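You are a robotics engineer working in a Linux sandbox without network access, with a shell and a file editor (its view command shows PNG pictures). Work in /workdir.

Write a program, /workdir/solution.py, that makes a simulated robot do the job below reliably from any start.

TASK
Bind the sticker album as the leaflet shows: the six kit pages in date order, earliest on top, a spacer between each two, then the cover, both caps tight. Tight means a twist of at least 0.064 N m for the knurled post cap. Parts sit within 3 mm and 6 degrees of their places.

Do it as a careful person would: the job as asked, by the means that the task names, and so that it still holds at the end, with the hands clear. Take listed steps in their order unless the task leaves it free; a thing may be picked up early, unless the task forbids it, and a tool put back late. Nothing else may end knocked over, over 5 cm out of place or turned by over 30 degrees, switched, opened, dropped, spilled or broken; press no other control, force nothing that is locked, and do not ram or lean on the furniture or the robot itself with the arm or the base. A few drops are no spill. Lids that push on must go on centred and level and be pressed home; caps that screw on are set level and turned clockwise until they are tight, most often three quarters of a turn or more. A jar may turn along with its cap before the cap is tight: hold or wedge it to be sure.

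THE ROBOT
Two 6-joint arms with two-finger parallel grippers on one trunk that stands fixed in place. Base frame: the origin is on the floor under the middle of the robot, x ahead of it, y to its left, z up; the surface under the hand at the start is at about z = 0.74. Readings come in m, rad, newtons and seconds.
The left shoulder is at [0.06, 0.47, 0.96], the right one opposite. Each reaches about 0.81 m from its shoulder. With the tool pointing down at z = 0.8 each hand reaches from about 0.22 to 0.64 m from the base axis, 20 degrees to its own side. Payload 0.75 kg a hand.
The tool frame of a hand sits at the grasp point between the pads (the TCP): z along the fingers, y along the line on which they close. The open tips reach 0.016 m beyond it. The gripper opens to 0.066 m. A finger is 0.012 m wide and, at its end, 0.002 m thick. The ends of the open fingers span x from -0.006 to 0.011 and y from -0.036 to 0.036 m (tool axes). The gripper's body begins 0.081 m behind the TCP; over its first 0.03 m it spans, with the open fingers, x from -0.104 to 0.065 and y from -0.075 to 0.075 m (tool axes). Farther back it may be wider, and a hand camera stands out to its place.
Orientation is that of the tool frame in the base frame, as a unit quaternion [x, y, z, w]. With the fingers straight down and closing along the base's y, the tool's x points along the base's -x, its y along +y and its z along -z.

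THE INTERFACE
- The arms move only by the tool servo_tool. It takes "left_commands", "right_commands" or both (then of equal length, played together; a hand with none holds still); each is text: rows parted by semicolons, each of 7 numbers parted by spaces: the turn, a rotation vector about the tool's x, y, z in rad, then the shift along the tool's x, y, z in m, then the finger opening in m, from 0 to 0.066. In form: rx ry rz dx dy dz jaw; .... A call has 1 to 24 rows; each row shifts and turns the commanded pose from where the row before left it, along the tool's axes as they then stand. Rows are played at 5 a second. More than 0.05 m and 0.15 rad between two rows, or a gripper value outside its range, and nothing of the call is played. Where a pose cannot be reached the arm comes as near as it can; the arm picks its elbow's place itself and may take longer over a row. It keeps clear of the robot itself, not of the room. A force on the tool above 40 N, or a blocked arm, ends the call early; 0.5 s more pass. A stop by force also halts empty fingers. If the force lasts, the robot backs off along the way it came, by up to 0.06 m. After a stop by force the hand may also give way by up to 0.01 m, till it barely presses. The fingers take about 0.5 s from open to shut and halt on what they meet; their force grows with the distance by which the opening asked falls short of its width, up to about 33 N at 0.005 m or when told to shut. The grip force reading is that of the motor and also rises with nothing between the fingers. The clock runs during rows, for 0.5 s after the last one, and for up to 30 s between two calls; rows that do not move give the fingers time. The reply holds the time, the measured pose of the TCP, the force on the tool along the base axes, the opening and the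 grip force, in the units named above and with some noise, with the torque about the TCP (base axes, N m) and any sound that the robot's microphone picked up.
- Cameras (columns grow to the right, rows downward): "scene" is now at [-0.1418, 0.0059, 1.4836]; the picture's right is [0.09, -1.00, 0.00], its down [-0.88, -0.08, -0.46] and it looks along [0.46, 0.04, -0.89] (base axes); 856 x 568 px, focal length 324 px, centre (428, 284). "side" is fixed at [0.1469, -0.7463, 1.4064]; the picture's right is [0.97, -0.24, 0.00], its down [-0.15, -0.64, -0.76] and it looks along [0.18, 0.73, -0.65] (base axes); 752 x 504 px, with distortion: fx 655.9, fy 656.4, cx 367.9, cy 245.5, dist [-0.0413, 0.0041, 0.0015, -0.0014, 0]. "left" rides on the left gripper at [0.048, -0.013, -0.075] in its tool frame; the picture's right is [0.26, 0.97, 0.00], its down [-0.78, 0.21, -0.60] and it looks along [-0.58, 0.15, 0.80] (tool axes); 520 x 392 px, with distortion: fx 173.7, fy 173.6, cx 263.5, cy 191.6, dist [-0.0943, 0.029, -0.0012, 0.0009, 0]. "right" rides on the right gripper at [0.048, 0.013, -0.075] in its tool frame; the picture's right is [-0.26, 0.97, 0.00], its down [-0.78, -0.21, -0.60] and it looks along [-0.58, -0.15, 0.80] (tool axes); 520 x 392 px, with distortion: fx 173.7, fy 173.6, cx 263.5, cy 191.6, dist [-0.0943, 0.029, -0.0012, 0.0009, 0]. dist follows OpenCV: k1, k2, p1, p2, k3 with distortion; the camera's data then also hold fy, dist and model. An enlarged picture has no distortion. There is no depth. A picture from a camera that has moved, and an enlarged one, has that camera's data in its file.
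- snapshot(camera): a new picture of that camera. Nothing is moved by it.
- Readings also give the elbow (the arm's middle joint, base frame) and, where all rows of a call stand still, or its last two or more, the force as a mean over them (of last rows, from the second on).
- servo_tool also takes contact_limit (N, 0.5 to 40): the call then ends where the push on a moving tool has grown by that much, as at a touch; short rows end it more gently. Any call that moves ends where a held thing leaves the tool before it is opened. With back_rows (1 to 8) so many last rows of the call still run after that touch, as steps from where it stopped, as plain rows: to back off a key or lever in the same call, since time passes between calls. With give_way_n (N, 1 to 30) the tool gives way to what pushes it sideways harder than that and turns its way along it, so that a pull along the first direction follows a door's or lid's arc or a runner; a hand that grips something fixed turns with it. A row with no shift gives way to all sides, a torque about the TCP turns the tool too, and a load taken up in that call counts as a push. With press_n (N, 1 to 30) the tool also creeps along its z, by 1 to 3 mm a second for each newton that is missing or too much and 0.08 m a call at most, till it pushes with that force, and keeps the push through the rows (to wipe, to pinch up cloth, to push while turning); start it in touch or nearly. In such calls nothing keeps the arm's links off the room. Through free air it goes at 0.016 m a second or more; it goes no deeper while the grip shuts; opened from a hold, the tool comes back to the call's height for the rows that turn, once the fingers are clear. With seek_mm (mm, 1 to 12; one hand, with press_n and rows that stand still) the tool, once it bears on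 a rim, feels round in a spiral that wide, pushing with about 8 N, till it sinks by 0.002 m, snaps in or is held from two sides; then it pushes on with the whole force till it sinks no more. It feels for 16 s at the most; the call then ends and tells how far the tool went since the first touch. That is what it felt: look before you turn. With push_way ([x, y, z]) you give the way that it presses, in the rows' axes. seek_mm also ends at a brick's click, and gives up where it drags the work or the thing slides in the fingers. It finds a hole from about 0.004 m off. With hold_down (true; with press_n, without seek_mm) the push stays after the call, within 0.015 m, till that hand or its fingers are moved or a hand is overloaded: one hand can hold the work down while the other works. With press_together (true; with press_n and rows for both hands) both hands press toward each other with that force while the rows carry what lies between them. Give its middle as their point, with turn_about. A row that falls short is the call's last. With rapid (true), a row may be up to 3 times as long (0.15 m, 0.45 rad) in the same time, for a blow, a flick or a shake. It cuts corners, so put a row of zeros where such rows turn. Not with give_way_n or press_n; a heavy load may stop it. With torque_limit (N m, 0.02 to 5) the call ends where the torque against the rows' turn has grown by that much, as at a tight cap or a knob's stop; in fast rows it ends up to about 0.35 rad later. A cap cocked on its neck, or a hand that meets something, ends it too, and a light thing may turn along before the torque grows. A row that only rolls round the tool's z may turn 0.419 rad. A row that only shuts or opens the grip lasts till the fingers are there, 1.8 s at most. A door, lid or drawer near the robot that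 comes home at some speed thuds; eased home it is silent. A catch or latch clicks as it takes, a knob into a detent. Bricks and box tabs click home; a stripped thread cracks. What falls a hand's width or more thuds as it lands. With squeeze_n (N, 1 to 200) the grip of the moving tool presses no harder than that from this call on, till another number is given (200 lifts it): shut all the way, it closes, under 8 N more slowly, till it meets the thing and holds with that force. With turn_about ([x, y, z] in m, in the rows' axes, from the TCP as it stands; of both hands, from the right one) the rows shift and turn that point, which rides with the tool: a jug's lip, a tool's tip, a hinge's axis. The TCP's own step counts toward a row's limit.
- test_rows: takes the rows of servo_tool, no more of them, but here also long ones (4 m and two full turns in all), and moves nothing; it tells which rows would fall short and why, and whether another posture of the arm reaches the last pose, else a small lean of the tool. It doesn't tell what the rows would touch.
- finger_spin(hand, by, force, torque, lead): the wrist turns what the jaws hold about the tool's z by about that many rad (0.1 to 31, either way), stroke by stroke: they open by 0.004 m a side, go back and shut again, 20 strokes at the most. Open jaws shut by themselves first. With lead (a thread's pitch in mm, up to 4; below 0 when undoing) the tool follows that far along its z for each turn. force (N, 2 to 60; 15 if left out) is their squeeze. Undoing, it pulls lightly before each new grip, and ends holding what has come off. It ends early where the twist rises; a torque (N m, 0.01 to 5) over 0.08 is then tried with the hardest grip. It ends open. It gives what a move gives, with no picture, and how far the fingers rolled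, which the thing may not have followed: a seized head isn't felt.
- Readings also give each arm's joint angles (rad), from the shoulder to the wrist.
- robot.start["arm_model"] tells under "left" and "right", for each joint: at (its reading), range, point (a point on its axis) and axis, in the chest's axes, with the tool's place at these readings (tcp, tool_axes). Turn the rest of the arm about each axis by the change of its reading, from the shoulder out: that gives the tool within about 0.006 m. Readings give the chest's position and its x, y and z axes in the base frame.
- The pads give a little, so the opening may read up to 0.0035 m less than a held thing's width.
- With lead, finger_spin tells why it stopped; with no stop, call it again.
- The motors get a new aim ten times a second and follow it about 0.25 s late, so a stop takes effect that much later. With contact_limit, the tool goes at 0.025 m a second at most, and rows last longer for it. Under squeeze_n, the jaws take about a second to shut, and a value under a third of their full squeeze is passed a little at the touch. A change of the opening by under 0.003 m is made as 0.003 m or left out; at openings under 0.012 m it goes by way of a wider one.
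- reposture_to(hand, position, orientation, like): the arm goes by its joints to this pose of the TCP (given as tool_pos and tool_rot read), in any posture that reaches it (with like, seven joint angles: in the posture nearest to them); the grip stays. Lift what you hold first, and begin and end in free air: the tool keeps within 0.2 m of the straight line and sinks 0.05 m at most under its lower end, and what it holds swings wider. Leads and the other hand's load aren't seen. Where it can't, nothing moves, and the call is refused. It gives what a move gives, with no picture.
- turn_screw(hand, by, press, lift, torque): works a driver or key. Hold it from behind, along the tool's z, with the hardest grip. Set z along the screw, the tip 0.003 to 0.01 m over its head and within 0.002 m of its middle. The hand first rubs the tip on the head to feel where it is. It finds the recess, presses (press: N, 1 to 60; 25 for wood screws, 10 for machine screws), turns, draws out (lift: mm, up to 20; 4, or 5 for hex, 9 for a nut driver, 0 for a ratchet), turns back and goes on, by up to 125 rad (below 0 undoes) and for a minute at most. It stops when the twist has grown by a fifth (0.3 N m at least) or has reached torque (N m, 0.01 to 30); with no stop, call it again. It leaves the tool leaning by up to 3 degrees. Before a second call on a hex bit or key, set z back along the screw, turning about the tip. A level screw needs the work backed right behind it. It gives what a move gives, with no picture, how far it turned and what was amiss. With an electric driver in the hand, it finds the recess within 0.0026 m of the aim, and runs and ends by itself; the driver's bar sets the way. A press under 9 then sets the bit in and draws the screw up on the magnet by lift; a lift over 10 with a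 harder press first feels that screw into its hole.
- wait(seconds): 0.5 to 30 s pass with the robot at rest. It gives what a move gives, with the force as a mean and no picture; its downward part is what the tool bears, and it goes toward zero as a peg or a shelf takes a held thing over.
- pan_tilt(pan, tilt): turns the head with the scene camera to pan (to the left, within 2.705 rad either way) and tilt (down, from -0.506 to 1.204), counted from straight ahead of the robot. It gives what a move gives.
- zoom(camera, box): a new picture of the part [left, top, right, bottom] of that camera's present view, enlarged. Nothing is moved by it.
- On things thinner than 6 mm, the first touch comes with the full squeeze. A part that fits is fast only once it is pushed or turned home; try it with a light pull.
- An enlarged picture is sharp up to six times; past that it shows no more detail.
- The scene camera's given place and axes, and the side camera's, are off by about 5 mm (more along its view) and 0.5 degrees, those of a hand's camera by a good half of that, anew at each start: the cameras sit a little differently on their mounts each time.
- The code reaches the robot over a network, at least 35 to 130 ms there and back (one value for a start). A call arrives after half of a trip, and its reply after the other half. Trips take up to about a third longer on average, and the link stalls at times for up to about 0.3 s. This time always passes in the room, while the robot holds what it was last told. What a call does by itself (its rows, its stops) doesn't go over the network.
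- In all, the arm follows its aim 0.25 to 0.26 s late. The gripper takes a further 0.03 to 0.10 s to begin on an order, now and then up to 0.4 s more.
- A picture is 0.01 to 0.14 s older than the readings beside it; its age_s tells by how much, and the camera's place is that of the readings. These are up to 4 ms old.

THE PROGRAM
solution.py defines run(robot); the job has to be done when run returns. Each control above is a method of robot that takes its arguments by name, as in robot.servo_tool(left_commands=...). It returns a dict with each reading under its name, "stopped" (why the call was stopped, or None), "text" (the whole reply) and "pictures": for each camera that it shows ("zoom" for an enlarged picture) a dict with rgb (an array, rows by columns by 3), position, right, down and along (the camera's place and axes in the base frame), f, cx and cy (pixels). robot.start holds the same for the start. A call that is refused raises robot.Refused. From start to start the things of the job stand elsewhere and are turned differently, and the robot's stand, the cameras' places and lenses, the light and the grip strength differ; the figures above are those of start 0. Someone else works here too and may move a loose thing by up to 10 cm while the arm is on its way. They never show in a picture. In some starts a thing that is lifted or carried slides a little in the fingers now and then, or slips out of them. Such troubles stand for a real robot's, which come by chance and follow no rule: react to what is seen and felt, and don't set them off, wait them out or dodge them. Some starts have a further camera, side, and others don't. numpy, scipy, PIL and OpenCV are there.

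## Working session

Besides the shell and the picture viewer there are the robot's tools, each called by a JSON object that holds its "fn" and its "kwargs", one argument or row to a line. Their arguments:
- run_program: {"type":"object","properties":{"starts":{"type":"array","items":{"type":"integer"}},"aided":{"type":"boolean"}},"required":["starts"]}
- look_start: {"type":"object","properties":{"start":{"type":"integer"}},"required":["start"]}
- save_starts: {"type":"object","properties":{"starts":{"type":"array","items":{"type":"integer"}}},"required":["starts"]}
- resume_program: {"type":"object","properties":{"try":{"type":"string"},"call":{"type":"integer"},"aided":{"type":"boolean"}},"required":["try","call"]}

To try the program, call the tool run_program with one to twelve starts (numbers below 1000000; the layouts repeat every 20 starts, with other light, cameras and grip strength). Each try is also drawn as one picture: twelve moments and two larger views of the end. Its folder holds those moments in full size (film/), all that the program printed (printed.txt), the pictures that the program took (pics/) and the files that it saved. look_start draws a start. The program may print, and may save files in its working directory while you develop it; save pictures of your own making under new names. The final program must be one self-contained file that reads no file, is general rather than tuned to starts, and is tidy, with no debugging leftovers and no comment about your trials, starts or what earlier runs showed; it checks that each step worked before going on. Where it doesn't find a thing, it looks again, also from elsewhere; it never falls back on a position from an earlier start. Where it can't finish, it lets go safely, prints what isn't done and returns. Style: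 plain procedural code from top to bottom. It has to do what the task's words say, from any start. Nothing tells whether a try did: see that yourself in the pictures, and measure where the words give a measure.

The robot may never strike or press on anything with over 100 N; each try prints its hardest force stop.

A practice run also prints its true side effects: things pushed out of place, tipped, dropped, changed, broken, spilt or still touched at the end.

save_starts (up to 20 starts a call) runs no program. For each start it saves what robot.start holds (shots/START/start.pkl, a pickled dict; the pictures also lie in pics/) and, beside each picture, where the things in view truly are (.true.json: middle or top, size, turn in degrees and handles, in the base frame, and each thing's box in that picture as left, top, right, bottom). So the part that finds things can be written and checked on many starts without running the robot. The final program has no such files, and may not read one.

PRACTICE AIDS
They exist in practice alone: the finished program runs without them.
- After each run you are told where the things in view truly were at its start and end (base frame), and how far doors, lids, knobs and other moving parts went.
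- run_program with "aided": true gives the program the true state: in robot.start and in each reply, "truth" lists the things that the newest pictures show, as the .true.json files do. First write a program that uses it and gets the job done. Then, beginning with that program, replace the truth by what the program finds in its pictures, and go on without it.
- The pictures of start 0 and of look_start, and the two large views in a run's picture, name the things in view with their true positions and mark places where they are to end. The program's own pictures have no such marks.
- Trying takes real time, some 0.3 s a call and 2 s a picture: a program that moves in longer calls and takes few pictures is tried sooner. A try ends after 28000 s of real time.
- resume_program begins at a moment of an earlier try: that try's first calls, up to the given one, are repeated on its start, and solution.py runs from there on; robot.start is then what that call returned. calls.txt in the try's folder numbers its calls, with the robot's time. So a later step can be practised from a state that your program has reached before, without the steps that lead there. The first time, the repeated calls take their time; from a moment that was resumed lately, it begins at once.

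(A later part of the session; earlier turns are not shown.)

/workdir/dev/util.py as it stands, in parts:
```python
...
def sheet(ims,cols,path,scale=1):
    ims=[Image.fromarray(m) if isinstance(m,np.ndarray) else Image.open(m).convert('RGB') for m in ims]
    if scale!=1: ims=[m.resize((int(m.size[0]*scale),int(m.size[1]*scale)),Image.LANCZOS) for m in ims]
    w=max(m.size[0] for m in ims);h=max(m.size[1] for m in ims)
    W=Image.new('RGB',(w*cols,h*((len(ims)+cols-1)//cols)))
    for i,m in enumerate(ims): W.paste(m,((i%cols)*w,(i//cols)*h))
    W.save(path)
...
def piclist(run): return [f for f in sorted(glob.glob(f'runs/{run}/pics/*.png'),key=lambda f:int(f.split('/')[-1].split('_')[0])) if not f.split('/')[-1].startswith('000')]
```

```bash
cd /workdir; grep -E "RES|lying|over|stopped" runs/016_start6/debug.txt | cut -c1-420; cat runs/016_start6/printed.txt | tail -5; python3 - <<'E'
import sys,glob; sys.path.insert(0,'/workdir/dev'); import util
fs=[f for f in util.piclist('016_start6') if 'zoom' in f][-10:]
util.sheet(fs,5,'/workdir/tmp/a.png',0.7)
E
```

```text
   5   lying cap 0 0.95 [ 0.3  1.3  0.2  0.2 -0.1 -0. ]
   5   over [-0.6  1.4 13.3  0.  -0.1  0.1]
  11 RES take True [ 0.6  0.  -1.1  0.2 -0.   0. ]
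  22 RES lined True
  25 RES down 37 [-0.7  0.2 36.2 -0.2 -0.   0.1] [-0.3 -0.6  0.8]
  28 RES down 34 [-0.3 -0.2 35.1 -0.1  0.   0.1] [-3.2 -2.8  4.7]
  31 RES down 31 [ 0.   0.3 35.1 -0.1  0.1  0.1] [-1.1 -0.3  7.7]
  34 RES cap at 0.97 [ 0.29  0.49 35.26 -0.04  0.04 -0.  ]
  36 RES at [-0.2  0.8 -0.1  0.1 -0.1  0.1]
  37 RES spin None ['time: 638.9', 'fingers rolled: 3.002', 'strokes: 3'] [0.04, -0.05, 0.03]
  39 RES cap at 0.97 [-0.27 -0.39 34.88 -0.03 -0.2  -0.  ]
  41 RES at [ 3.2  2.2  7.9  0.7 -0.7 -0.1]
  42 RES spin the grip shut on nothing ['time: 673.1', 'fingers rolled: 2.304', 'strokes: 3', 'stopped: the grip shut on nothing'] [-0.03, 0.0, -0.01]
  44 RES cap at 0.46 [-0.09 -0.05 33.45 -5.56  3.57  0.  ]
  46 RES at [ 1.  -0.3 -0.1 -0.  -0.2  0.3]
  47 RES spin the arm has no room for the strokes ['time: 716.6', 'fingers rolled: 3.456', 'strokes: 6', 'stopped: the arm has no room for the strokes'] [-0.04, 0.13, 0.04]
  49 RES cap at 0.92 [ 0.17  0.65 34.18 -0.15 -0.15  0.  ]
  51 RES at [-0.7  0.5  1.  -0.  -0.   0. ]
  52 RES spin None ['time: 767.3', 'fingers rolled: 6.004', 'strokes: 6'] [-0.04, 0.07, 0.01]
  54 RES cap at 0.89 [-0.36 -0.05 33.51  0.08  0.07 -0.  ]
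  56 RES at [-0.8  0.7  0.7 -0.  -0.1  0.1]
  57 RES spin None ['time: 825.3', 'fingers rolled: 6.004', 'strokes: 8'] [0.02, 0.03, 0.01]
  59 RES cap at 1.00 [ 0.52  0.23 32.71 -0.05 -0.21 -0.  ]
```

View /workdir/tmp/a.png

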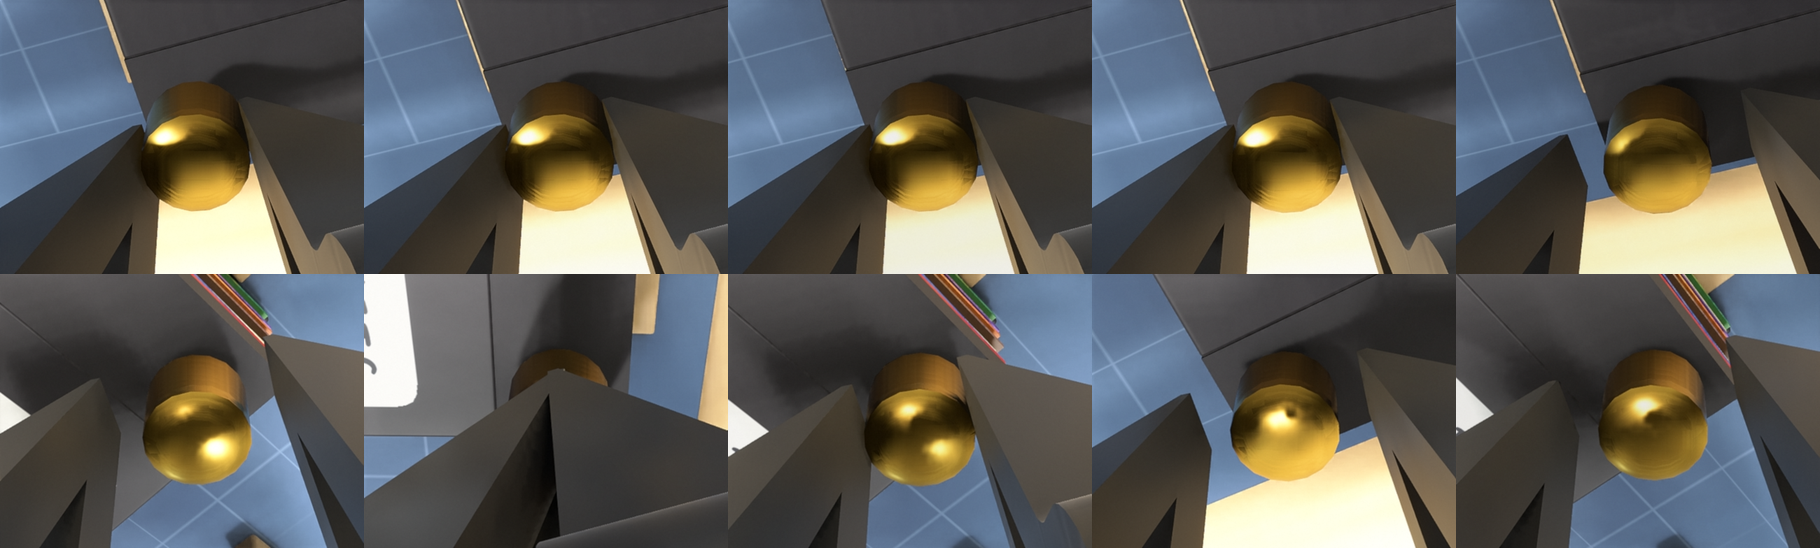

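```bash
cd /workdir; ls dev runs tmp | head -120; wc -l dev/*.py; cat dev/a_geom.py dev/b_vis.py
```

```text
dev:
a_geom.py
an1.py
an10.py
an11.py
an12.py
an13.py
an2.py
an3.py
an4.py
an5.py
an6.py
an7.py
an8.py
an9.py
b_vis.py
build.sh
c_arm.py
d_look.py
e_hand.py
exp1.py
exp2.py
exp3.py
exp4.py
exp5.py
exp6.py
exp7.py
exp8.py
exp9.py
f_plan.py
fit0.py
g_stack.py
kin.py
logwrap.py
main.py
o1.py
o2.py
pic.py
plan_test.py
replay.py
state.py
util.py

runs:
002_start0
003_start0
004_start0
005_start0
005_start5
006_start0
006_start7
007_start0
008_start1
008_start10
008_start15
008_start18
009_start1
010_start0
010_start1
011_start0
011_start1
012_start10
012_start6
013_start10
013_start6
014_start0
014_start10
014_start3
014_start6
015_start6
016_start6

tmp:
005_start0.pkl
005_start5.pkl
a.png
all.png
b.png
c.png
caps.pkl
m.py
scenecam.pkl
state_014_start3.py
state_014_start6.py
states_009_start1.pkl
states_011_start0.pkl
    92 dev/a_geom.py
    16 dev/an1.py
    16 dev/an10.py
    18 dev/an11.py
     9 dev/an12.py
    20 dev/an13.py
    58 dev/an2.py
    27 dev/an3.py
    41 dev/an4.py
    26 dev/an5.py
    12 dev/an6.py
    22 dev/an7.py
    31 dev/an8.py
    14 dev/an9.py
   244 dev/b_vis.py
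   196 dev/c_arm.py
   223 dev/d_look.py
   105 dev/e_hand.py
    33 dev/exp1.py
    30 dev/exp2.py
    27 dev/exp3.py
    16 dev/exp4.py
    88 dev/exp5.py
    38 dev/exp6.py
    37 dev/exp7.py
    48 dev/exp8.py
    50 dev/exp9.py
    90 dev/f_plan.py
    56 dev/fit0.py
   261 dev/g_stack.py
    25 dev/kin.py
    40 dev/logwrap.py
    15 dev/main.py
    15 dev/o1.py
    35 dev/o2.py
     5 dev/pic.py
    22 dev/plan_test.py
    55 dev/replay.py
    20 dev/state.py
    41 dev/util.py
  2217 total
"""Bind the sticker album: pages and spacers onto the posts, then the cover, then both caps.

Poses are 4 x 4 matrices in the base frame, lengths are in metres. The frame of a flat part
lies on its underside, midway between its two holes, with x toward the hinge end.
"""
import cv2
import numpy as np
from scipy.ndimage import gaussian_filter1d
from scipy.optimize import linear_sum_assignment
from scipy.spatial.transform import Rotation

MM = 0.001
DEG = np.pi / 180

# The kit: each page's date (month, day), colour and the place of its index tab.
PAGES = {
    "red": ((8, 29), (190, 55, 52), 23.3 * MM),
    "blue": ((9, 5), (50, 92, 185), 14.0 * MM),
    "brown": ((9, 26), (115, 75, 45), 4.6 * MM),
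    "orange": ((10, 17), (230, 128, 42), -4.6 * MM),
    "purple": ((10, 24), (122, 72, 165), -14.0 * MM),
    "green": ((12, 5), (72, 150, 70), -23.3 * MM),
}
WHITE, BLACK, MAT, WOOD, YELLOW = (230, 226, 220), (60, 58, 60), (68, 86, 114), (195, 165, 115), (235, 190, 50)
PANELS = [(-41.0, -16.8, -23.9, 23.9), (-76.2, -46.7, -22.2, 22.2),
          (-110.15, -80.7, -22.2, 22.2), (-144.25, -114.9, -22.2, 22.2)]
COVER_LABEL = (-50.1, -23.85, -23.05, 23.05)
FLOWERS = [(-70.5, 14.5, 9.0, 4.0), (-87.5, -12.5, 13.0, 6.5), (-122.5, 8.0, 19.5, 9.5)]
STOPS = [(-161, -137, 29.5, 35.9), (-161, -137, -35.9, -29.5), (-21, 3, 29.5, 35.9), (-21, 3, -35.9, -29.5),
         (-177.3, -169.6, -20, 20), (11.4, 18.4, -20, 20)]
MAT_Z = 0.749                    # top of the board
MAT_HALF = (0.160, 0.360)
JIG_ON_MAT = (0.129, -0.044)     # where the stops put the middle between the posts
HOLE_Y = 19 * MM
POST_TOP = 40 * MM               # above the board
RISER = 8 * MM
CAP_RADIUS, CAP_HEIGHT = 8 * MM, 13.5 * MM


# ---------------------------------------------------------------- poses

def rot(vector):
    return Rotation.from_rotvec(vector).as_matrix()


def rotvec(matrix):
    return Rotation.from_matrix(matrix[:3, :3]).as_rotvec()


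def pose(position=(0, 0, 0), turn=(0, 0, 0)):
    T = np.eye(4)
    T[:3, :3] = rot(turn) if np.ndim(turn) == 1 else turn
    T[:3, 3] = position
    return T


def flat(x, y, z, yaw=0.0):
    return pose((x, y, z), (0, 0, yaw))


def inv(T):
    return pose(-T[:3, :3].T @ T[:3, 3], T[:3, :3].T)


def apply(T, points):
    return np.asarray(points, float) @ T[:3, :3].T + T[:3, 3]


def yaw_of(T):
    return np.arctan2(T[1, 0], T[0, 0])


def tilt_of(T):
    return np.arccos(np.clip(T[2, 2], -1, 1))


def gap(A, B):
    """Shift and turn, along the base axes, that take pose B to pose A."""
    return np.r_[A[:3, 3] - B[:3, 3], rotvec(A[:3, :3] @ B[:3, :3].T)]


def nudged(T, step):
    return pose(T[:3, 3] + step[:3], rot(step[3:]) @ T[:3, :3])


def wrap(angle):
    return (angle + np.pi) % (2 * np.pi) - np.pi


class Unfinished(Exception):
    """The job can't be carried on."""


# ---------------------------------------------------------------- what the parts look like
# An edge is a row of: middle (3), half its length (3), the way across it (3), its sort.
# Brightness falls along the way across a white or wooden edge; a grid line is a bright ridge.

WHITE_EDGE, WOOD_EDGE, GRID_LINE, ANY_EDGE = range(4)


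def box_edges(box, z, sort, corner=0.0, piece=11.0):
    x0, x1, y0, y1 = box
    rows = []
    for axis, low, high, sides in ((0, x0, x1, (y0, y1)), (1, y0, y1, (x0, x1))):
        ends = np.linspace(low + corner, high - corner, max(1, round((high - low) / piece)) + 1)
        for a, b in zip(ends, ends[1:]):
            for side, way in zip(sides, (-1, 1)):
                row = np.zeros(10)
                row[[axis, 1 - axis, 2, 3 + axis]] = np.array([(a + b) / 2, side, z, 0.45 * (b - a)]) * MM
                row[7 - axis], row[9] = way, sort
                rows.append(row)
    return np.array(rows)


def ring_edges(y, z, radius, sort, angles):
    return np.array([np.r_[np.array([radius * c, y + radius * s, z, -0.7 * s, 0.7 * c, 0]) * MM, -c, -s, 0, sort]
                     for c, s in zip(np.cos(np.radians(angles)), np.sin(np.radians(angles)))])


def hole_edges(z, sort, angles=range(0, 360, 45)):
    return np.vstack([ring_edges(y / MM, z, 2.97, sort, angles) for y in (-HOLE_Y, HOLE_Y)])


def shaded_spacer_edges():
    """A spacer in the hand's shadow, seen from its -x side: top, near lower edge, and the holes' far lower rims."""
    lower = box_edges((-10, 10, -28, 28), 0, ANY_EDGE, 0.5, 8.0)
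    return np.vstack([box_edges((-10, 10, -28, 28), 3, ANY_EDGE, 0.5, 8.0), lower[lower[:, 6] < 0],
                      hole_edges(3, ANY_EDGE, range(0, 360, 30)), hole_edges(0, ANY_EDGE, (-25, 0, 25))])


def grid_edges():
    along_y = [[x, y, 0, 0, 0.0075, 0, 1, 0, 0, GRID_LINE]
               for x in np.linspace(-0.14, 0.14, 15) for y in np.linspace(-0.33, 0.33, 34)]
    along_x = [[x, y, 0, 0.0075, 0, 0, 0, 1, 0, GRID_LINE]
               for x in np.linspace(-0.13, 0.13, 14) for y in np.linspace(-0.34, 0.34, 35)]
    return np.array(along_y + along_x)


def moved_edges(T, edges):
    R = T[:3, :3].T
    return np.hstack([apply(T, edges[:, :3]), edges[:, 3:6] @ R, edges[:, 6:9] @ R, edges[:, 9:]])


EDGES = {
    "page": np.vstack([box_edges(panel, 4, WHITE_EDGE, 2.0) for panel in PANELS]),
    "cover": box_edges(COVER_LABEL, 3, WHITE_EDGE, 3.0, 5.0),
    "spacer": np.vstack([box_edges((-10, 10, -28, 28), 3, WHITE_EDGE, 0.5, 6.0), hole_edges(3, WHITE_EDGE)]),
    "shaded spacer": shaded_spacer_edges(),
    "cap": np.vstack([ring_edges(0, 12, 7.95, ANY_EDGE, range(0, 360, 15)), ring_edges(0, 0, 7.95, ANY_EDGE, range(120, 241, 10))]),
    "stops": np.vstack([box_edges(stop, 2.5, WOOD_EDGE, 0.5, 12.0) for stop in STOPS]),
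    "grid": grid_edges(),
}
OUTLINE = {"page": (-167, 11, -28, 28, 4), "cover": (-155, 11, -29, 29, 3), "spacer": (-10, 10, -28, 28, 3),
           "back": (-169, 11, -29, 29, 3), "cap": (-8, 8, -8, 8, 14)}


def kind_of(name):
    return "page" if name in PAGES else name.split()[0]


def inside(box, x, y, margin=0.0):
    return (x > box[0] - margin) & (x < box[1] + margin) & (y > box[2] - margin) & (y < box[3] + margin)


def paint(name, x, y):
    """Colour of a part's top at places x, y (mm, its own frame); NaN where the part isn't."""
    kind = kind_of(name)
    colour = np.full(x.shape + (3,), np.nan, np.float32)
    if kind == "page":
        tab = PAGES[name][2] / MM
        colour[inside((-154, 11, -28, 28), x, y) | inside((-167, -153, tab - 4.5, tab + 4.5), x, y)] = PAGES[name][1]
        for panel in PANELS:
            colour[inside(panel, x, y)] = WHITE
    elif kind == "cover":
        colour[inside(OUTLINE[kind], x, y)] = BLACK
        colour[inside(COVER_LABEL, x, y)] = WHITE
        for cx, cy, outer, inner in FLOWERS:
            radius = np.hypot(x - cx, y - cy)
            colour[(radius < outer) & (radius > inner)] = YELLOW
    elif kind == "spacer":
        colour[inside(OUTLINE[kind], x, y)] = WHITE
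        colour[np.hypot(x, abs(y) - HOLE_Y / MM) < 3] = BLACK
    elif kind == "back":
        colour[inside(OUTLINE[kind], x, y)] = BLACK
        for stop in STOPS:
            colour[inside(stop, x, y)] = WOOD
    return colour


# ---------------------------------------------------------------- pictures

def view_of(picture):
    axes = np.array([picture["right"], picture["down"], picture["along"]], float).T
    u, _, vt = np.linalg.svd(axes)
    return {"rgb": picture["rgb"].astype(np.float32), "read": pose(picture["position"], u @ vt),
            "f": np.array([picture["f"], picture.get("fy", picture["f"])]),
            "c": np.array([picture["cx"], picture["cy"]]) - 0.5, "dist": picture.get("dist")}


def project(view, points):
    """Pixels of points given in the camera's frame; far outside the picture if behind it."""
    depth = np.maximum(points[..., 2], 1e-4)
    x, y = np.clip(points[..., 0] / depth, -9, 9), np.clip(points[..., 1] / depth, -9, 9)
    if view["dist"] is not None:
        k1, k2, p1, p2, k3 = view["dist"]
        r = x * x + y * y
        g = 1 + r * (k1 + r * (k2 + r * k3))
        x, y = x * g + 2 * p1 * x * y + p2 * (r + 2 * x * x), y * g + p1 * (r + 2 * y * y) + 2 * p2 * x * y
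    return np.stack([x, y], -1) * view["f"] + view["c"]


def in_picture(view, pixels, margin=1):
    height, width = view["rgb"].shape[:2]
    return inside((margin, width - 1 - margin, margin, height - 1 - margin), pixels[..., 0], pixels[..., 1])


def sample(image, pixels):
    table = np.clip(pixels, -1e4, 1e4).astype(np.float32).reshape(len(pixels), -1, 2)
    values = cv2.remap(image, table, None, cv2.INTER_LINEAR)
    return values.reshape(pixels.shape[:-1] + image.shape[2:])


def hidden(points, eye, blockers):
    """Which points the eye can't see because the top of one of the (kind, pose) blockers is in the way."""
    result = np.zeros(len(points), bool)
    for kind, T in blockers:
        local, origin = apply(inv(T), points) / MM, apply(inv(T), eye) / MM
        for z in (0, OUTLINE[kind][4]):
            share = (z - origin[2]) / np.minimum(local[:, 2] - origin[2], -1e-6)
            hit = origin + (local - origin) * share[:, None]
            result |= (local[:, 2] < OUTLINE[kind][4] - 1) & (share > 0) & inside(OUTLINE[kind], hit[:, 0], hit[:, 1], 2.0)
    return result


def measure_edges(view, edges, reach):
    """Look for each edge (camera frame) within reach of where it is expected.

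    Gives which edges were in view, which were found, their pixels, their normals and a sigma.
    """
    middle, half, across, sort = edges[:, :3], edges[:, 3:6], edges[:, 6:9], edges[:, 9]
    centre = project(view, middle)
    along = (project(view, middle + half) - project(view, middle - half)) / 2
    normal = along[:, ::-1] * [1, -1] / np.maximum(np.linalg.norm(along, axis=1), 1e-9)[:, None]
    scale = ((project(view, middle + across * MM) - centre) * normal).sum(1)
    normal, scale = normal * np.sign(scale)[:, None], abs(scale)
    grid = sort == GRID_LINE
    span = np.maximum(reach / MM * scale, 2.0)
    step = np.maximum(np.maximum(span / 13, 0.5), grid * 0.25 * scale)
    shown = in_picture(view, centre + along, 3) & in_picture(view, centre - along, 3) & (scale > np.where(grid, 0.45, 0.2))
    found, pixels = shown.copy(), centre.copy()
    if shown.any():
        ticks = np.arange(-20, 21)
        offsets = step[shown, None] * ticks
        patch = sample(view["rgb"], centre[shown, None, None] + normal[shown, None, None] * offsets[..., None, None]
                       + along[shown, None, None] * np.linspace(-1, 1, 12)[:, None])
        level = np.choose(sort[shown, None, None].astype(int), [patch.min(3), patch[..., 0], patch.mean(3), 0]).mean(2) + 8
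        change = np.linalg.norm(gaussian_filter1d(patch.mean(2), 1.4, axis=1, order=1, mode="nearest"), axis=2)
        fall = -gaussian_filter1d((level / 255) ** 1.8, 1.4, axis=1, order=1, mode="nearest")
        ridge = gaussian_filter1d(np.log(level), 1.2, axis=1) - gaussian_filter1d(np.log(level), 3.5, axis=1)
        matlike = ((patch[..., 2] > patch[..., 0] + 6) & (patch[..., 2] < 2.6 * patch[..., 0] + 10)).mean(2) > 0.9
        ridge[cv2.erode(matlike.astype(np.uint8), np.ones((1, 13))) == 0] = -1
        response = np.choose(sort[shown, None].astype(int), [fall, fall, ridge, change])
        peak = np.where(abs(offsets) <= span[shown, None], response, -1e9).argmax(1).clip(5, 35)
        rows = np.arange(len(peak))
        a, b, c = (response[rows, peak + k] for k in (-1, 0, 1))
        pixels[shown] += normal[shown] * (step[shown] * (peak - 20 + 0.5 * (a - c) / np.minimum(a - 2 * b + c, -1e-9)))[:, None]
        before, after = level[rows, peak - 4], level[rows, peak + 4]
        falls = (before > 1.25 * after) & (before - after > 18)
        stands_out = (b > 0.004) & (np.minimum(a, c) > -1) & (abs(np.log(before / after)) < 0.12)
        clear = np.choose(sort[shown].astype(int), [falls, falls, stands_out, b > 2.0])
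        found[shown] = clear & (b >= a) & (b >= c)
    sigma = np.where(grid, np.hypot(0.35, 0.35 * scale), np.hypot(0.2, 0.1 * scale))
    return shown, found, pixels, normal, sigma, scale


def fit_edges(views, edges, T, spread, reaches, prior=None):
    """Refine T, the pose of a set of edges in the camera's frame.

    The pose is varied along its own axes, about its own origin; spread is the sigma of the prior
    pose in these six, or their covariance. Gives the pose, its covariance, and which edges were in view and which fitted.
    """
    prior = T if prior is None else prior
    stiffness = np.linalg.inv(spread) if np.ndim(spread) == 2 else np.diag(1 / np.asarray(spread) ** 2)
    for reach in reaches:
        seen = [measure_edges(view, moved_edges(T, edges), reach) for view in views]
        for narrowing in (1.0, 0.6, 0.35, 0.2, 0.2):
            H, g = stiffness.copy(), np.zeros(6)
            off = inv(T) @ prior
            g += stiffness @ np.r_[off[:3, 3], rotvec(off)]
            fitted = np.zeros(len(edges), bool)
            for view, (_, found, pixels, normal, sigma, scale) in zip(views, seen):
                points = edges[found, :3]
                base = project(view, apply(T, points))
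                miss = ((pixels[found] - base) * normal[found]).sum(1)
                shifts = [np.broadcast_to(e, points.shape) for e in np.eye(3)] + [np.cross(e, points) for e in np.eye(3)]
                J = np.stack([((project(view, apply(T, points + 1e-5 * s)) - base) * normal[found]).sum(1) / 1e-5
                              for s in shifts], 1)
                width = np.maximum(2 * sigma[found], narrowing * 0.5 * reach / MM * scale[found])
                weight = 1 / (1 + (miss / width) ** 2) ** 2 / sigma[found] ** 2
                H += J.T @ (J * weight[:, None])
                g += J.T @ (weight * miss)
                fitted[np.flatnonzero(found)[abs(miss) < 2.5 * sigma[found]]] = True
            step = np.linalg.solve(H, g)
            T = T @ pose(step[:3], step[3:])
    return T, np.linalg.inv(H), np.any([s[0] for s in seen], 0), fitted


def colour_features(rgb):
    """Whiteness, red against green and yellow against blue."""
    r, g, b = np.moveaxis(rgb, -1, 0)
    return np.stack([rgb.min(-1), r - g, (r + g) / 2 - b], -1)


def search_colours(view, points, colours, T, spread, rounds=14):
    """Rough pose of coloured points in the camera's frame, by a random search that narrows round T."""
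    image = cv2.GaussianBlur(view["rgb"], (0, 0), 1.5)
    image = np.dstack([colour_features(image), image.max(2)]).astype(np.float32)
    dark = 0.22 * np.percentile(image[..., 3], 90)
    wanted = colour_features(colours)
    chance = np.random.default_rng(0)
    mean, cover = np.zeros(6), np.diag(np.asarray(spread) ** 2)
    for number in range(rounds):
        steps = chance.multivariate_normal(mean, cover, 900 if number == 0 else 250)
        moved = points @ np.swapaxes(rot(steps[:, 3:]), 1, 2) + steps[:, None, :3]
        pixels = project(view, apply(T, moved))
        values = sample(image, pixels)
        weight = (in_picture(view, pixels) & (values[..., 3] > dark))[..., None].astype(np.float32)
        count = weight.sum(1, keepdims=True) + 1e-6
        a = (values[..., :3] - (values[..., :3] * weight).sum(1, keepdims=True) / count) * weight
        b = (wanted - (wanted * weight).sum(1, keepdims=True) / count) * weight
        score = (a * b).sum((1, 2)) / np.sqrt((a * a).sum((1, 2)) * (b * b).sum((1, 2)) + 1e-6)
        score -= 0.003 * ((steps / spread) ** 2).sum(1)
        best = steps[np.argsort(-score)[:30]]
        mean, cover = best.mean(0), 1.5 * np.cov(best.T) + 0.1 * cover
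    return T @ pose(mean[:3], mean[3:]), score.max()
```

```bash
cd /workdir; cat dev/c_arm.py dev/d_look.py
```

```text
# ---------------------------------------------------------------- the arms
# An arm is steered by its "tips" frame: the tool's axes, at the middle between the fingertips.

JOINTS = [0, 1, 3, 4, 5, 6]
OPEN = 0.066
DOWN = np.diag([-1.0, 1.0, -1.0])
DEAD_BAND = np.array([2.5, 19.0, 8.0, 4.5, 4.5, 4.5]) * 1e-3      # half of each joint's friction lag, rad
SAG = np.array([0.0, 19.0, 8.0, 0.0, 0.0, 0.0]) * 1e-3            # the joint's mean offset from its aim
WRIST_REACH = 0.597
LOCAL_ERROR = np.array([0.5 * MM] * 3 + [0.12 * DEG] * 3)


def make_arm(start, name):
    model = start["arm_model"][name]
    chest = np.array(start["chest position"])
    axes = np.array(model["axis"])[JOINTS]
    arm = {"name": name, "at": np.array(model["at"])[JOINTS], "range": np.array(model["range"])[JOINTS],
           "axes": axes / np.linalg.norm(axes, axis=1)[:, None], "points": np.array(model["point"])[JOINTS] + chest,
           "home": pose(chest + model["tcp"], Rotation.from_matrix(np.transpose(model["tool_axes"])).as_matrix()),
           "way": np.zeros(6), "lag": np.array([SAG + DEAD_BAND, SAG - DEAD_BAND]), "synced": False, "jaw": OPEN, "held": None, "tips": pose((0.003, 0, 0.016)),
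           "known": False, "parked": False}
    note_readings(arm, start)
    arm["aim"] = arm["read"]
    arm["mount"] = inv(arm["read"]) @ view_of(start["pictures"][name])["read"]
    # Errors of the readings: joint offsets, camera mount, stand, and a rest that changes from place to place.
    arm["error"] = np.zeros(24)
    arm["doubt"] = np.diag(np.r_[[0.01] * 3, 0.03, 0.02, 0.08, [0.003] * 3, [0.008] * 3,
                                 [0.012] * 3, [0.008] * 3, LOCAL_ERROR] ** 2)
    arm["last_look"] = arm["read"]
    return arm


def forward(arm, q):
    """Tool pose and Jacobian at joint angles q."""
    T, axes, points = np.eye(4), [], []
    for axis, point, turn in zip(arm["axes"], arm["points"], rot(arm["axes"] * (q - arm["at"])[:, None])):
        axes.append(T[:3, :3] @ axis)
        points.append(apply(T, point))
        T = T @ pose(point - turn @ point, turn)
    T = T @ arm["home"]
    return T, np.vstack([np.cross(axes, T[:3, 3] - np.array(points)).T, np.transpose(axes)])


def joints_for(arm, T, q):
    for _ in range(30):
        now, J = forward(arm, q)
        miss = gap(T, now)
        if abs(miss).max() < 2e-6:
            break
        step = np.linalg.solve(J.T @ J + 1e-7 * np.eye(6), J.T @ miss)
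        q = q + step * min(1.0, 0.3 / abs(step).max())
        q[2] = max(q[2], 0.1)
    return q


def note_readings(arm, reply):
    name = arm["name"]
    arm["read"] = pose(reply[name + "_tool_pos"], Rotation.from_quat(reply[name + "_tool_rot"]).as_matrix())
    arm["q"] = joints_for(arm, arm["read"], np.array(reply[name + "_joint angles"])[JOINTS])
    arm["width"] = reply[name + "_gripper_width"]
    arm["force"] = np.array(reply[name + "_contact_force"])
    arm["torque"] = np.array(reply[name + "_torque"])


def error_map(arm, q):
    """How the errors of the readings shift and turn the tool at joint angles q."""
    T, J = forward(arm, q)
    stand = np.eye(6)
    stand[:3, 3:] = np.cross(np.eye(3), T[:3, 3] - (0.45, 0.0, MAT_Z)).T
    return np.hstack([J, np.kron(np.eye(2), T[:3, :3]), stand, np.eye(6)])


def true_tool(arm):
    return nudged(arm["read"], error_map(arm, arm["q"]) @ arm["error"])


def tips_of(arm):
    return true_tool(arm) @ arm["tips"]


def joints_at(arm, tips, q):
    """The joint readings at which the fingertips truly have this pose."""
    tool = tips @ inv(arm["tips"])
    for _ in range(2):
        q = joints_for(arm, nudged(tool, -error_map(arm, q) @ arm["error"]), q)
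    return q


def learn_error(arm, tool, doubt):
    """Kalman update from a true tool pose that was seen with this covariance."""
    keep = np.ones(24)
    keep[18:] = np.exp(-np.linalg.norm(gap(arm["read"], arm["last_look"]) * [1, 1, 1, 0.2, 0.2, 0.2]) / 0.1 - 0.1)
    x = arm["error"] * keep
    P = arm["doubt"] * np.outer(keep, keep) + np.diag((1 - keep ** 2) * np.r_[np.zeros(18), LOCAL_ERROR] ** 2)
    A = error_map(arm, arm["q"])
    gain = P @ A.T @ np.linalg.inv(A @ P @ A.T + doubt)
    arm["error"] = x + gain @ (gap(tool, arm["read"]) - A @ x)
    arm["doubt"] = P - gain @ A @ P
    arm["last_look"], arm["known"] = arm["read"], True


def send(job, arm, aims, **options):
    """Play commanded tool poses as rows. Gives the reason if the robot stopped early."""
    for first in range(0, len(aims), 24):
        rows = []
        for aim in aims[first:first + 24]:
            step = inv(arm["aim"]) @ aim
            rows.append(" ".join("%.7f" % v for v in [*rotvec(step), *step[:3, 3], arm["jaw"]]))
            arm["aim"] = aim
        reply = job["robot"].servo_tool(**{arm["name"] + "_commands": "; ".join(rows)}, **options)
        for each in job["arms"]:
            note_readings(each, reply)
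        arm["parked"] = False
        if reply["stopped"]:
            print(arm["name"], "arm stopped:", reply["stopped"])
            arm["aim"], arm["way"], arm["synced"] = arm["read"], np.zeros(6), False
            return reply["stopped"]
    return None


def follow(job, arm, path, **options):
    """Move through joint angles; each joint's aim leads by its friction lag."""
    aims, before, last = [], arm["q"], arm["aim"]
    for q in path:
        arm["way"] = np.clip(arm["way"] + (q - before) / 0.003, -1, 1)
        aim = forward(arm, q - (arm["lag"] * (1 + np.outer([-1, 1], arm["way"])) / 2).sum(0))[0]
        whole = gap(aim, last)
        count = int(max(np.linalg.norm(whole[:3]) / 0.048, np.linalg.norm(whole[3:]) / 0.145)) + 1
        aims += [nudged(last, whole * (k + 1) / count) for k in range(count)]
        before, last = q, aim
    return send(job, arm, aims, **options)


def line(arm, waypoints, step):
    """Joint angles along straight lines from where the fingertips are through these poses."""
    path, here, q = [], tips_of(arm), arm["q"]
    for there in waypoints:
        whole = gap(there, here)
        count = int(max(np.linalg.norm(whole[:3]) / step, np.linalg.norm(whole[3:]) / 0.11)) + 1
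        for k in range(count):
            q = joints_at(arm, nudged(here, whole * (k + 1) / count), q)
            path.append(q)
        here = there
    return path


def move(job, arm, *waypoints, step=0.03, **options):
    return follow(job, arm, line(arm, waypoints, step), **options)


def raised(T, height):
    return nudged(T, np.array([0, 0, height, 0, 0, 0]))


def at_height(T, z):
    return raised(T, z - T[2, 3])


def settle(job, arm, tips, via=(), step=0.03, trust=0.8):
    """Come down to a pose with every joint sliding, which ends far more exactly than a small step does."""
    path = line(arm, via, step)
    q = joints_at(arm, tips, path[-1] if path else arm["q"])
    sinking = q - joints_at(arm, raised(tips, 0.010), q)
    way = np.where(abs(sinking) > 0.002, np.sign(sinking), [1, 1, -1, 1, -1, 1])
    back = sinking + way * [0.010, 0.012, 0.014, 0.020, 0.020, 0.020]
    stop = follow(job, arm, path + [q - back * share for share in (1, 1, 0.66, 0.33, 0)])
    if not stop:
        arm["lag"] = arm["lag"] + trust * np.clip(arm["q"] - q, -0.03, 0.03)
    return stop


def set_jaw(job, arm, opening, **options):
    arm["jaw"] = opening
    return send(job, arm, [arm["aim"]] * 2, **options)


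def leaning(yaw, pitch):
    """Tool axes with the fingers closing across the heading yaw and the wrist leaning back from it."""
    return rot([0, 0, yaw]) @ rot([0, -pitch, 0]) @ DOWN


def park(job, arm):
    if not arm["parked"]:
        here = tips_of(arm)
        side = np.sign(arm["points"][0, 1])
        move(job, arm, at_height(here, max(here[2, 3], MAT_Z + 0.11)), pose((0.27, 0.5 * side, 0.97), DOWN), step=0.04)
        if not arm["synced"]:
            reply = job["robot"].reposture_to(hand=arm["name"], position=arm["read"][:3, 3].tolist(),
                                              orientation=Rotation.from_matrix(arm["read"][:3, :3]).as_quat().tolist(),
                                              like=np.insert(arm["q"], 2, 0).tolist())
            arm["aim"], arm["way"], arm["synced"] = arm["read"], np.zeros(6), True
            arm["lag"] = np.array([SAG + DEAD_BAND, SAG - DEAD_BAND])
            note_readings(arm, reply)
        arm["parked"] = True


# ---------------------------------------------------------------- looking

def snapshot(job, camera):
    return view_of(job["robot"].snapshot(camera=camera)["pictures"][camera])


def zoom(job, camera, points):
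    """An enlarged picture of these points, given in the camera's frame."""
    wide = job["wide"][camera]
    height, width = wide["rgb"].shape[:2]
    pixels = np.clip(project(wide, np.asarray(points)), 0, (width - 1, height - 1))
    half = np.maximum(np.ptp(pixels, axis=0) / 2, (width / 14, height / 14))
    middle = np.clip((pixels.min(0) + pixels.max(0)) / 2, half, (width, height) - half)
    box = [int(v) for v in (*(middle - half), *(middle + half))]
    return view_of(job["robot"].zoom(camera=camera, box=box)["pictures"]["zoom"])


def corners(box, z=0.0):
    return np.array([[x, y, z] for x in box[:2] for y in box[2:4]])


def top_view(views, camera, frame, box, size):
    """The pictures redrawn as if seen from above, on the plane of frame; rows run along y, columns along x."""
    x, y = np.meshgrid(np.arange(box[0], box[1], size), np.arange(box[2], box[3], size))
    points = apply(inv(camera) @ frame, np.dstack([x, y, 0 * x]))
    total, count = np.zeros(x.shape + (3,), np.float32), np.zeros(x.shape + (1,), np.float32)
    for view in views:
        pixels = project(view, points)
        blur = 0.35 * np.linalg.norm(pixels[len(x) // 2, 1] - pixels[len(x) // 2, 0]) + 0.1
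        shown = in_picture(view, pixels)[..., None]
        total += sample(cv2.GaussianBlur(view["rgb"], (0, 0), blur), pixels) * shown
        count += shown
    return total / np.maximum(count, 1)


def find_board(job):
    """Find the blue mat with the scene camera, and that camera's true pose over it."""
    robot = job["robot"]
    for pan, tilt in ((0.0, 0.92), (0.25, 0.8), (-0.25, 1.05)):
        robot.pan_tilt(pan=pan, tilt=tilt)
        view = job["wide"]["scene"] = snapshot(job, "scene")
        box, size = (0.15, 0.95, -0.7, 0.7), 0.002
        red, _, blue = np.moveaxis(top_view([view], view["read"], flat(0, 0, MAT_Z), box, size), 2, 0)
        mask = cv2.morphologyEx(((blue > 1.2 * red + 4) & (blue > 35)).astype(np.uint8), cv2.MORPH_OPEN, np.ones((3, 3)))
        outlines = cv2.findContours(mask, cv2.RETR_EXTERNAL, cv2.CHAIN_APPROX_SIMPLE)[0]
        if not outlines:
            continue
        rim = cv2.boxPoints(cv2.minAreaRect(max(outlines, key=cv2.contourArea))) * size + (box[0], box[2])
        short = min(rim[1] - rim[0], rim[2] - rim[1], key=np.linalg.norm)
        yaw = np.arctan(short[1] / short[0])
        board = flat(*rim.mean(0), MAT_Z, yaw) @ flat(np.linalg.norm(short) / 2 - MAT_HALF[0], 0, 0)
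        job["board"], job["scene"] = board, view["read"]
        views = board_pictures(job)
        edges = np.vstack([EDGES["grid"], moved_edges(flat(*JIG_ON_MAT, 0), EDGES["stops"])])
        T, _, shown, fitted = fit_edges(views, edges, inv(view["read"]) @ board, [0.01] * 3 + [0.7 * DEG] * 3,
                                        (0.007, 0.004, 0.002, 0.0015))
        if fitted.sum() > 150 and fitted[edges[:, 9] == WOOD_EDGE].mean() > 0.5:
            seen = view["read"] @ T
            job["board"] = flat(seen[0, 3], seen[1, 3], MAT_Z, yaw_of(seen))
            job["scene"] = job["board"] @ inv(T)
            job["posts"] = job["back"] = job["board"] @ flat(*JIG_ON_MAT, 0)
            return views
    raise Unfinished("the board was not found")


SURVEY_BOX = (-0.21, 0.23, -0.46, 0.46)


def board_pictures(job):
    x0, x1, y0, y1 = SURVEY_BOX
    return [zoom(job, "scene", apply(inv(job["scene"]) @ job["board"], corners(half)))
            for half in ((x0, x1, y0, 0.01), (x0, x1, -0.01, y1))]


def matches(image, name, size, count):
    """The best places (score, x, y, yaw) of a part's pattern in a top view of SURVEY_BOX."""
    kind = kind_of(name)
    x0, x1, _, y1, _ = OUTLINE[kind]
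    middle = (x0 + x1) / 2
    radius = int(np.hypot((x1 - x0) / 2 + 6, y1 + 6) * MM / size) + 1
    u, v = np.meshgrid(*[np.arange(-radius, radius + 1) * size / MM] * 2)
    channels = slice(0, 3 if kind == "cover" else 1)
    features = colour_features(image)[..., channels]
    energy = (features ** 2).sum(2)
    best, best_yaw = np.full(image.shape[:2], -1.0), np.zeros(image.shape[:2])
    for yaw in np.arange(0, 180 if kind == "spacer" else 360, 4) * DEG:
        x, y = middle + u * np.cos(yaw) + v * np.sin(yaw), v * np.cos(yaw) - u * np.sin(yaw)
        mask = inside(OUTLINE[kind], x, y, 5 if kind == "spacer" else 0).astype(np.float32)
        colour = paint(name, x, y)
        pattern = colour_features(np.where(np.isnan(colour), np.float32(MAT), colour))[..., channels]
        pattern = (pattern - pattern[mask > 0].mean(0)) * mask[..., None]
        product, spread = 0, cv2.filter2D(energy, -1, mask)
        for k in range(pattern.shape[2]):
            product = product + cv2.filter2D(features[..., k], -1, pattern[..., k])
            spread -= cv2.filter2D(features[..., k], -1, mask) ** 2 / mask.sum()
        score = product / np.sqrt((pattern ** 2).sum() * (np.maximum(spread, 0) + 200 * mask.sum()))
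        best_yaw[score > best] = yaw
        best = np.maximum(best, score)
    places = []
    for _ in range(count):
        row, column = np.unravel_index(best.argmax(), best.shape)
        yaw = wrap(best_yaw[row, column])
        centre = flat(SURVEY_BOX[0] + column * size, SURVEY_BOX[2] + row * size, 0, yaw)
        places.append((best[row, column], centre @ flat(-middle * MM, 0, 0)))
        cv2.circle(best, (int(column), int(row)), int(0.014 / size), -1, -1)
    return places


def fit_flat_part(views, camera, kind, T, spread, reaches=(0.004, 0.002, 0.001)):
    """Refine a part's pose T. Gives the pose, how many of its edges fitted, and their share of those in view."""
    centre = flat(EDGES[kind][:, 0].mean(), 0, 0)
    seen, _, shown, fitted = fit_edges(views, moved_edges(inv(centre), EDGES[kind]), inv(camera) @ T @ centre, spread, reaches)
    return camera @ seen @ inv(centre), fitted.sum(), fitted.sum() / max(shown.sum(), 1)


def frame_colour(views, camera, T):
    """A page's colour between its white panels, as a share of their white."""
    border = [[x, y, 4] for x in (-14.5, -43.8, -78.4, -112.5, -149) for y in range(-20, 21, 5)]
    white = [[x, y, 4] for x in (-49, -74, -83, -108, -117, -142) for y in range(-16, 17, 4)]
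    found = []
    for points in (border, white):
        pixels = [project(view, apply(inv(camera) @ T, np.array(points) * MM)) for view in views]
        found.append(np.median(np.vstack([sample(view["rgb"], p[:, None])[in_picture(view, p), 0]
                                          for view, p in zip(views, pixels)]), axis=0))
    return found[0] / found[1]


def hue_and_value(share):
    return np.r_[(share - share.mean()) / np.linalg.norm(share - share.mean()), share.max()]


def on_posts(job, T):
    return np.linalg.norm(gap(T, job["back"])[:2]) < 0.004


def centre_of(name, T):
    return apply(T, (sum(OUTLINE[kind_of(name)][:2]) / 2 * MM, 0, 0))


def covered(job, points, margin, things):
    """Which points lie over or under one of the things, each a (name, pose)."""
    result = np.zeros(points.shape[:-1], bool)
    for name, T in things:
        local = apply(inv(T), points) / MM
        result |= inside(OUTLINE[kind_of(name)], local[..., 0], local[..., 1], margin / MM)
    return result


def levelled(job, views, name, T):
    """Depth is what the scene camera sees worst: put a part that lies level onto its riser or onto the mat."""
    middle = centre_of(name, T)
    on_riser = not job["risers"] or any(np.linalg.norm(centre_of(*riser)[:2] - middle[:2]) < 0.012 for riser in job["risers"])
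    z = MAT_Z + RISER * on_riser
    if tilt_of(T) > 2 * DEG or abs(middle[2] - z) > 0.0055:
        return T
    ray = middle - job["scene"][:3, 3]
    guess = flat(*(T[:3, 3] + ray * (z - middle[2]) / ray[2])[:2], z, yaw_of(T))
    return fit_flat_part(views, job["scene"], kind_of(name), guess, [0.004, 0.004, 1e-5, 1e-4, 1e-4, 0.05], (0.002, 0.001))[0]


def find_flat_parts(job, views):
    """Poses of the pages, the cover and the spacers that lie about, by kind."""
    camera, size = job["scene"], 0.002
    image = top_view(views, camera, raised(job["board"], 0.010), SURVEY_BOX, size)
    found = {"page": [], "cover": [], "spacer": []}
    for name, count in (("red", 20), ("cover", 3), ("spacer", 12)):
        kind = kind_of(name)
        tries = []
        for score, place in matches(image, name, size, count):
            if score > 0.45:
                guess = raised(job["board"] @ place, RISER - 0.001)
                turned = guess @ flat(2 * EDGES[kind][:, 0].mean(), 0, 0, np.pi)
                for T in (guess, turned) if kind == "page" else (guess,):
                    T, _, share = fit_flat_part(views, camera, kind, T, [0.004, 0.004, 0.004, 0.02, 0.02, 0.05])
                    tries.append((share + 0.2 * score, share, T))
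        for _, share, T in sorted(tries, key=lambda t: -t[0]):
            apart = [np.linalg.norm(centre_of(name, T) - centre_of(name, U)) for U in found[kind]]
            if share > 0.5 and min(apart, default=1) > (0.015 if kind == "spacer" else 0.04):
                found[kind].append(T)
    return {kind: [levelled(job, views, kind, T) for T in poses if not on_posts(job, T)] for kind, poses in found.items()}


def find_caps(job, views, others):
    """Rough places of the brass caps that stand about."""
    size, frame = 0.001, raised(job["board"], CAP_HEIGHT / 2)
    red, green, blue = np.moveaxis(top_view(views, job["scene"], frame, SURVEY_BOX, size), 2, 0)
    x, y = np.meshgrid(np.arange(*SURVEY_BOX[:2], size), np.arange(*SURVEY_BOX[2:], size))
    free = ~covered(job, apply(frame, np.dstack([x, y, 0 * x])), 0.006, others)
    brass = (blue < 0.55 * green) & (green > 0.62 * red) & (green < red) & (red > 30) & free
    shape = cv2.getStructuringElement(cv2.MORPH_ELLIPSE, (21, 17)).astype(np.float32)
    ring = np.pad(shape, 6) / shape.sum() * 1.4 - 0.4 / shape.sum()
    score = cv2.filter2D(brass.astype(np.float32), -1, ring)
    caps = []
    while score.max() > 0.35 and len(caps) < 2:
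        row, column = np.unravel_index(score.argmax(), score.shape)
        print("cap score", score.max())
        caps.append(job["board"] @ flat(x[row, column], y[row, column], 0))
        cv2.circle(score, (int(column), int(row)), 14, 0, -1)
    return caps


def survey(job, views=None):
    """Find all loose parts with the scene camera."""
    if views is None:
        for arm in job["arms"]:
            park(job, arm)
        views = board_pictures(job)
    loose = find_flat_parts(job, views)
    parts = {"cover": T for T in loose["cover"][:1]}
    parts.update({"spacer %d" % k: T for k, T in enumerate(loose["spacer"])})
    names = [name for name in PAGES if name not in job["bound"]]
    if loose["page"] and names:
        cost = [[np.linalg.norm(hue_and_value(frame_colour(views, job["scene"], T))
                                - hue_and_value(np.divide(PAGES[name][1], WHITE))) ** 2 for name in names] for T in loose["page"]]
        parts.update({names[n]: loose["page"][p] for p, n in zip(*linear_sum_assignment(cost)) if cost[p][n] < 0.4})
    job["risers"] = job["risers"] or list(parts.items())
    caps = find_caps(job, views, [("back", job["back"]), *parts.items()])
    job["parts"] = {**parts, **{"cap %d" % k: T for k, T in enumerate(caps)}}
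    for n, T in job["parts"].items():
        L = inv(job["board"]) @ T
        print("   ", n, (L[:3, 3] / MM).round(1), (rotvec(L) / DEG).round(1), end=";")
    print()
```

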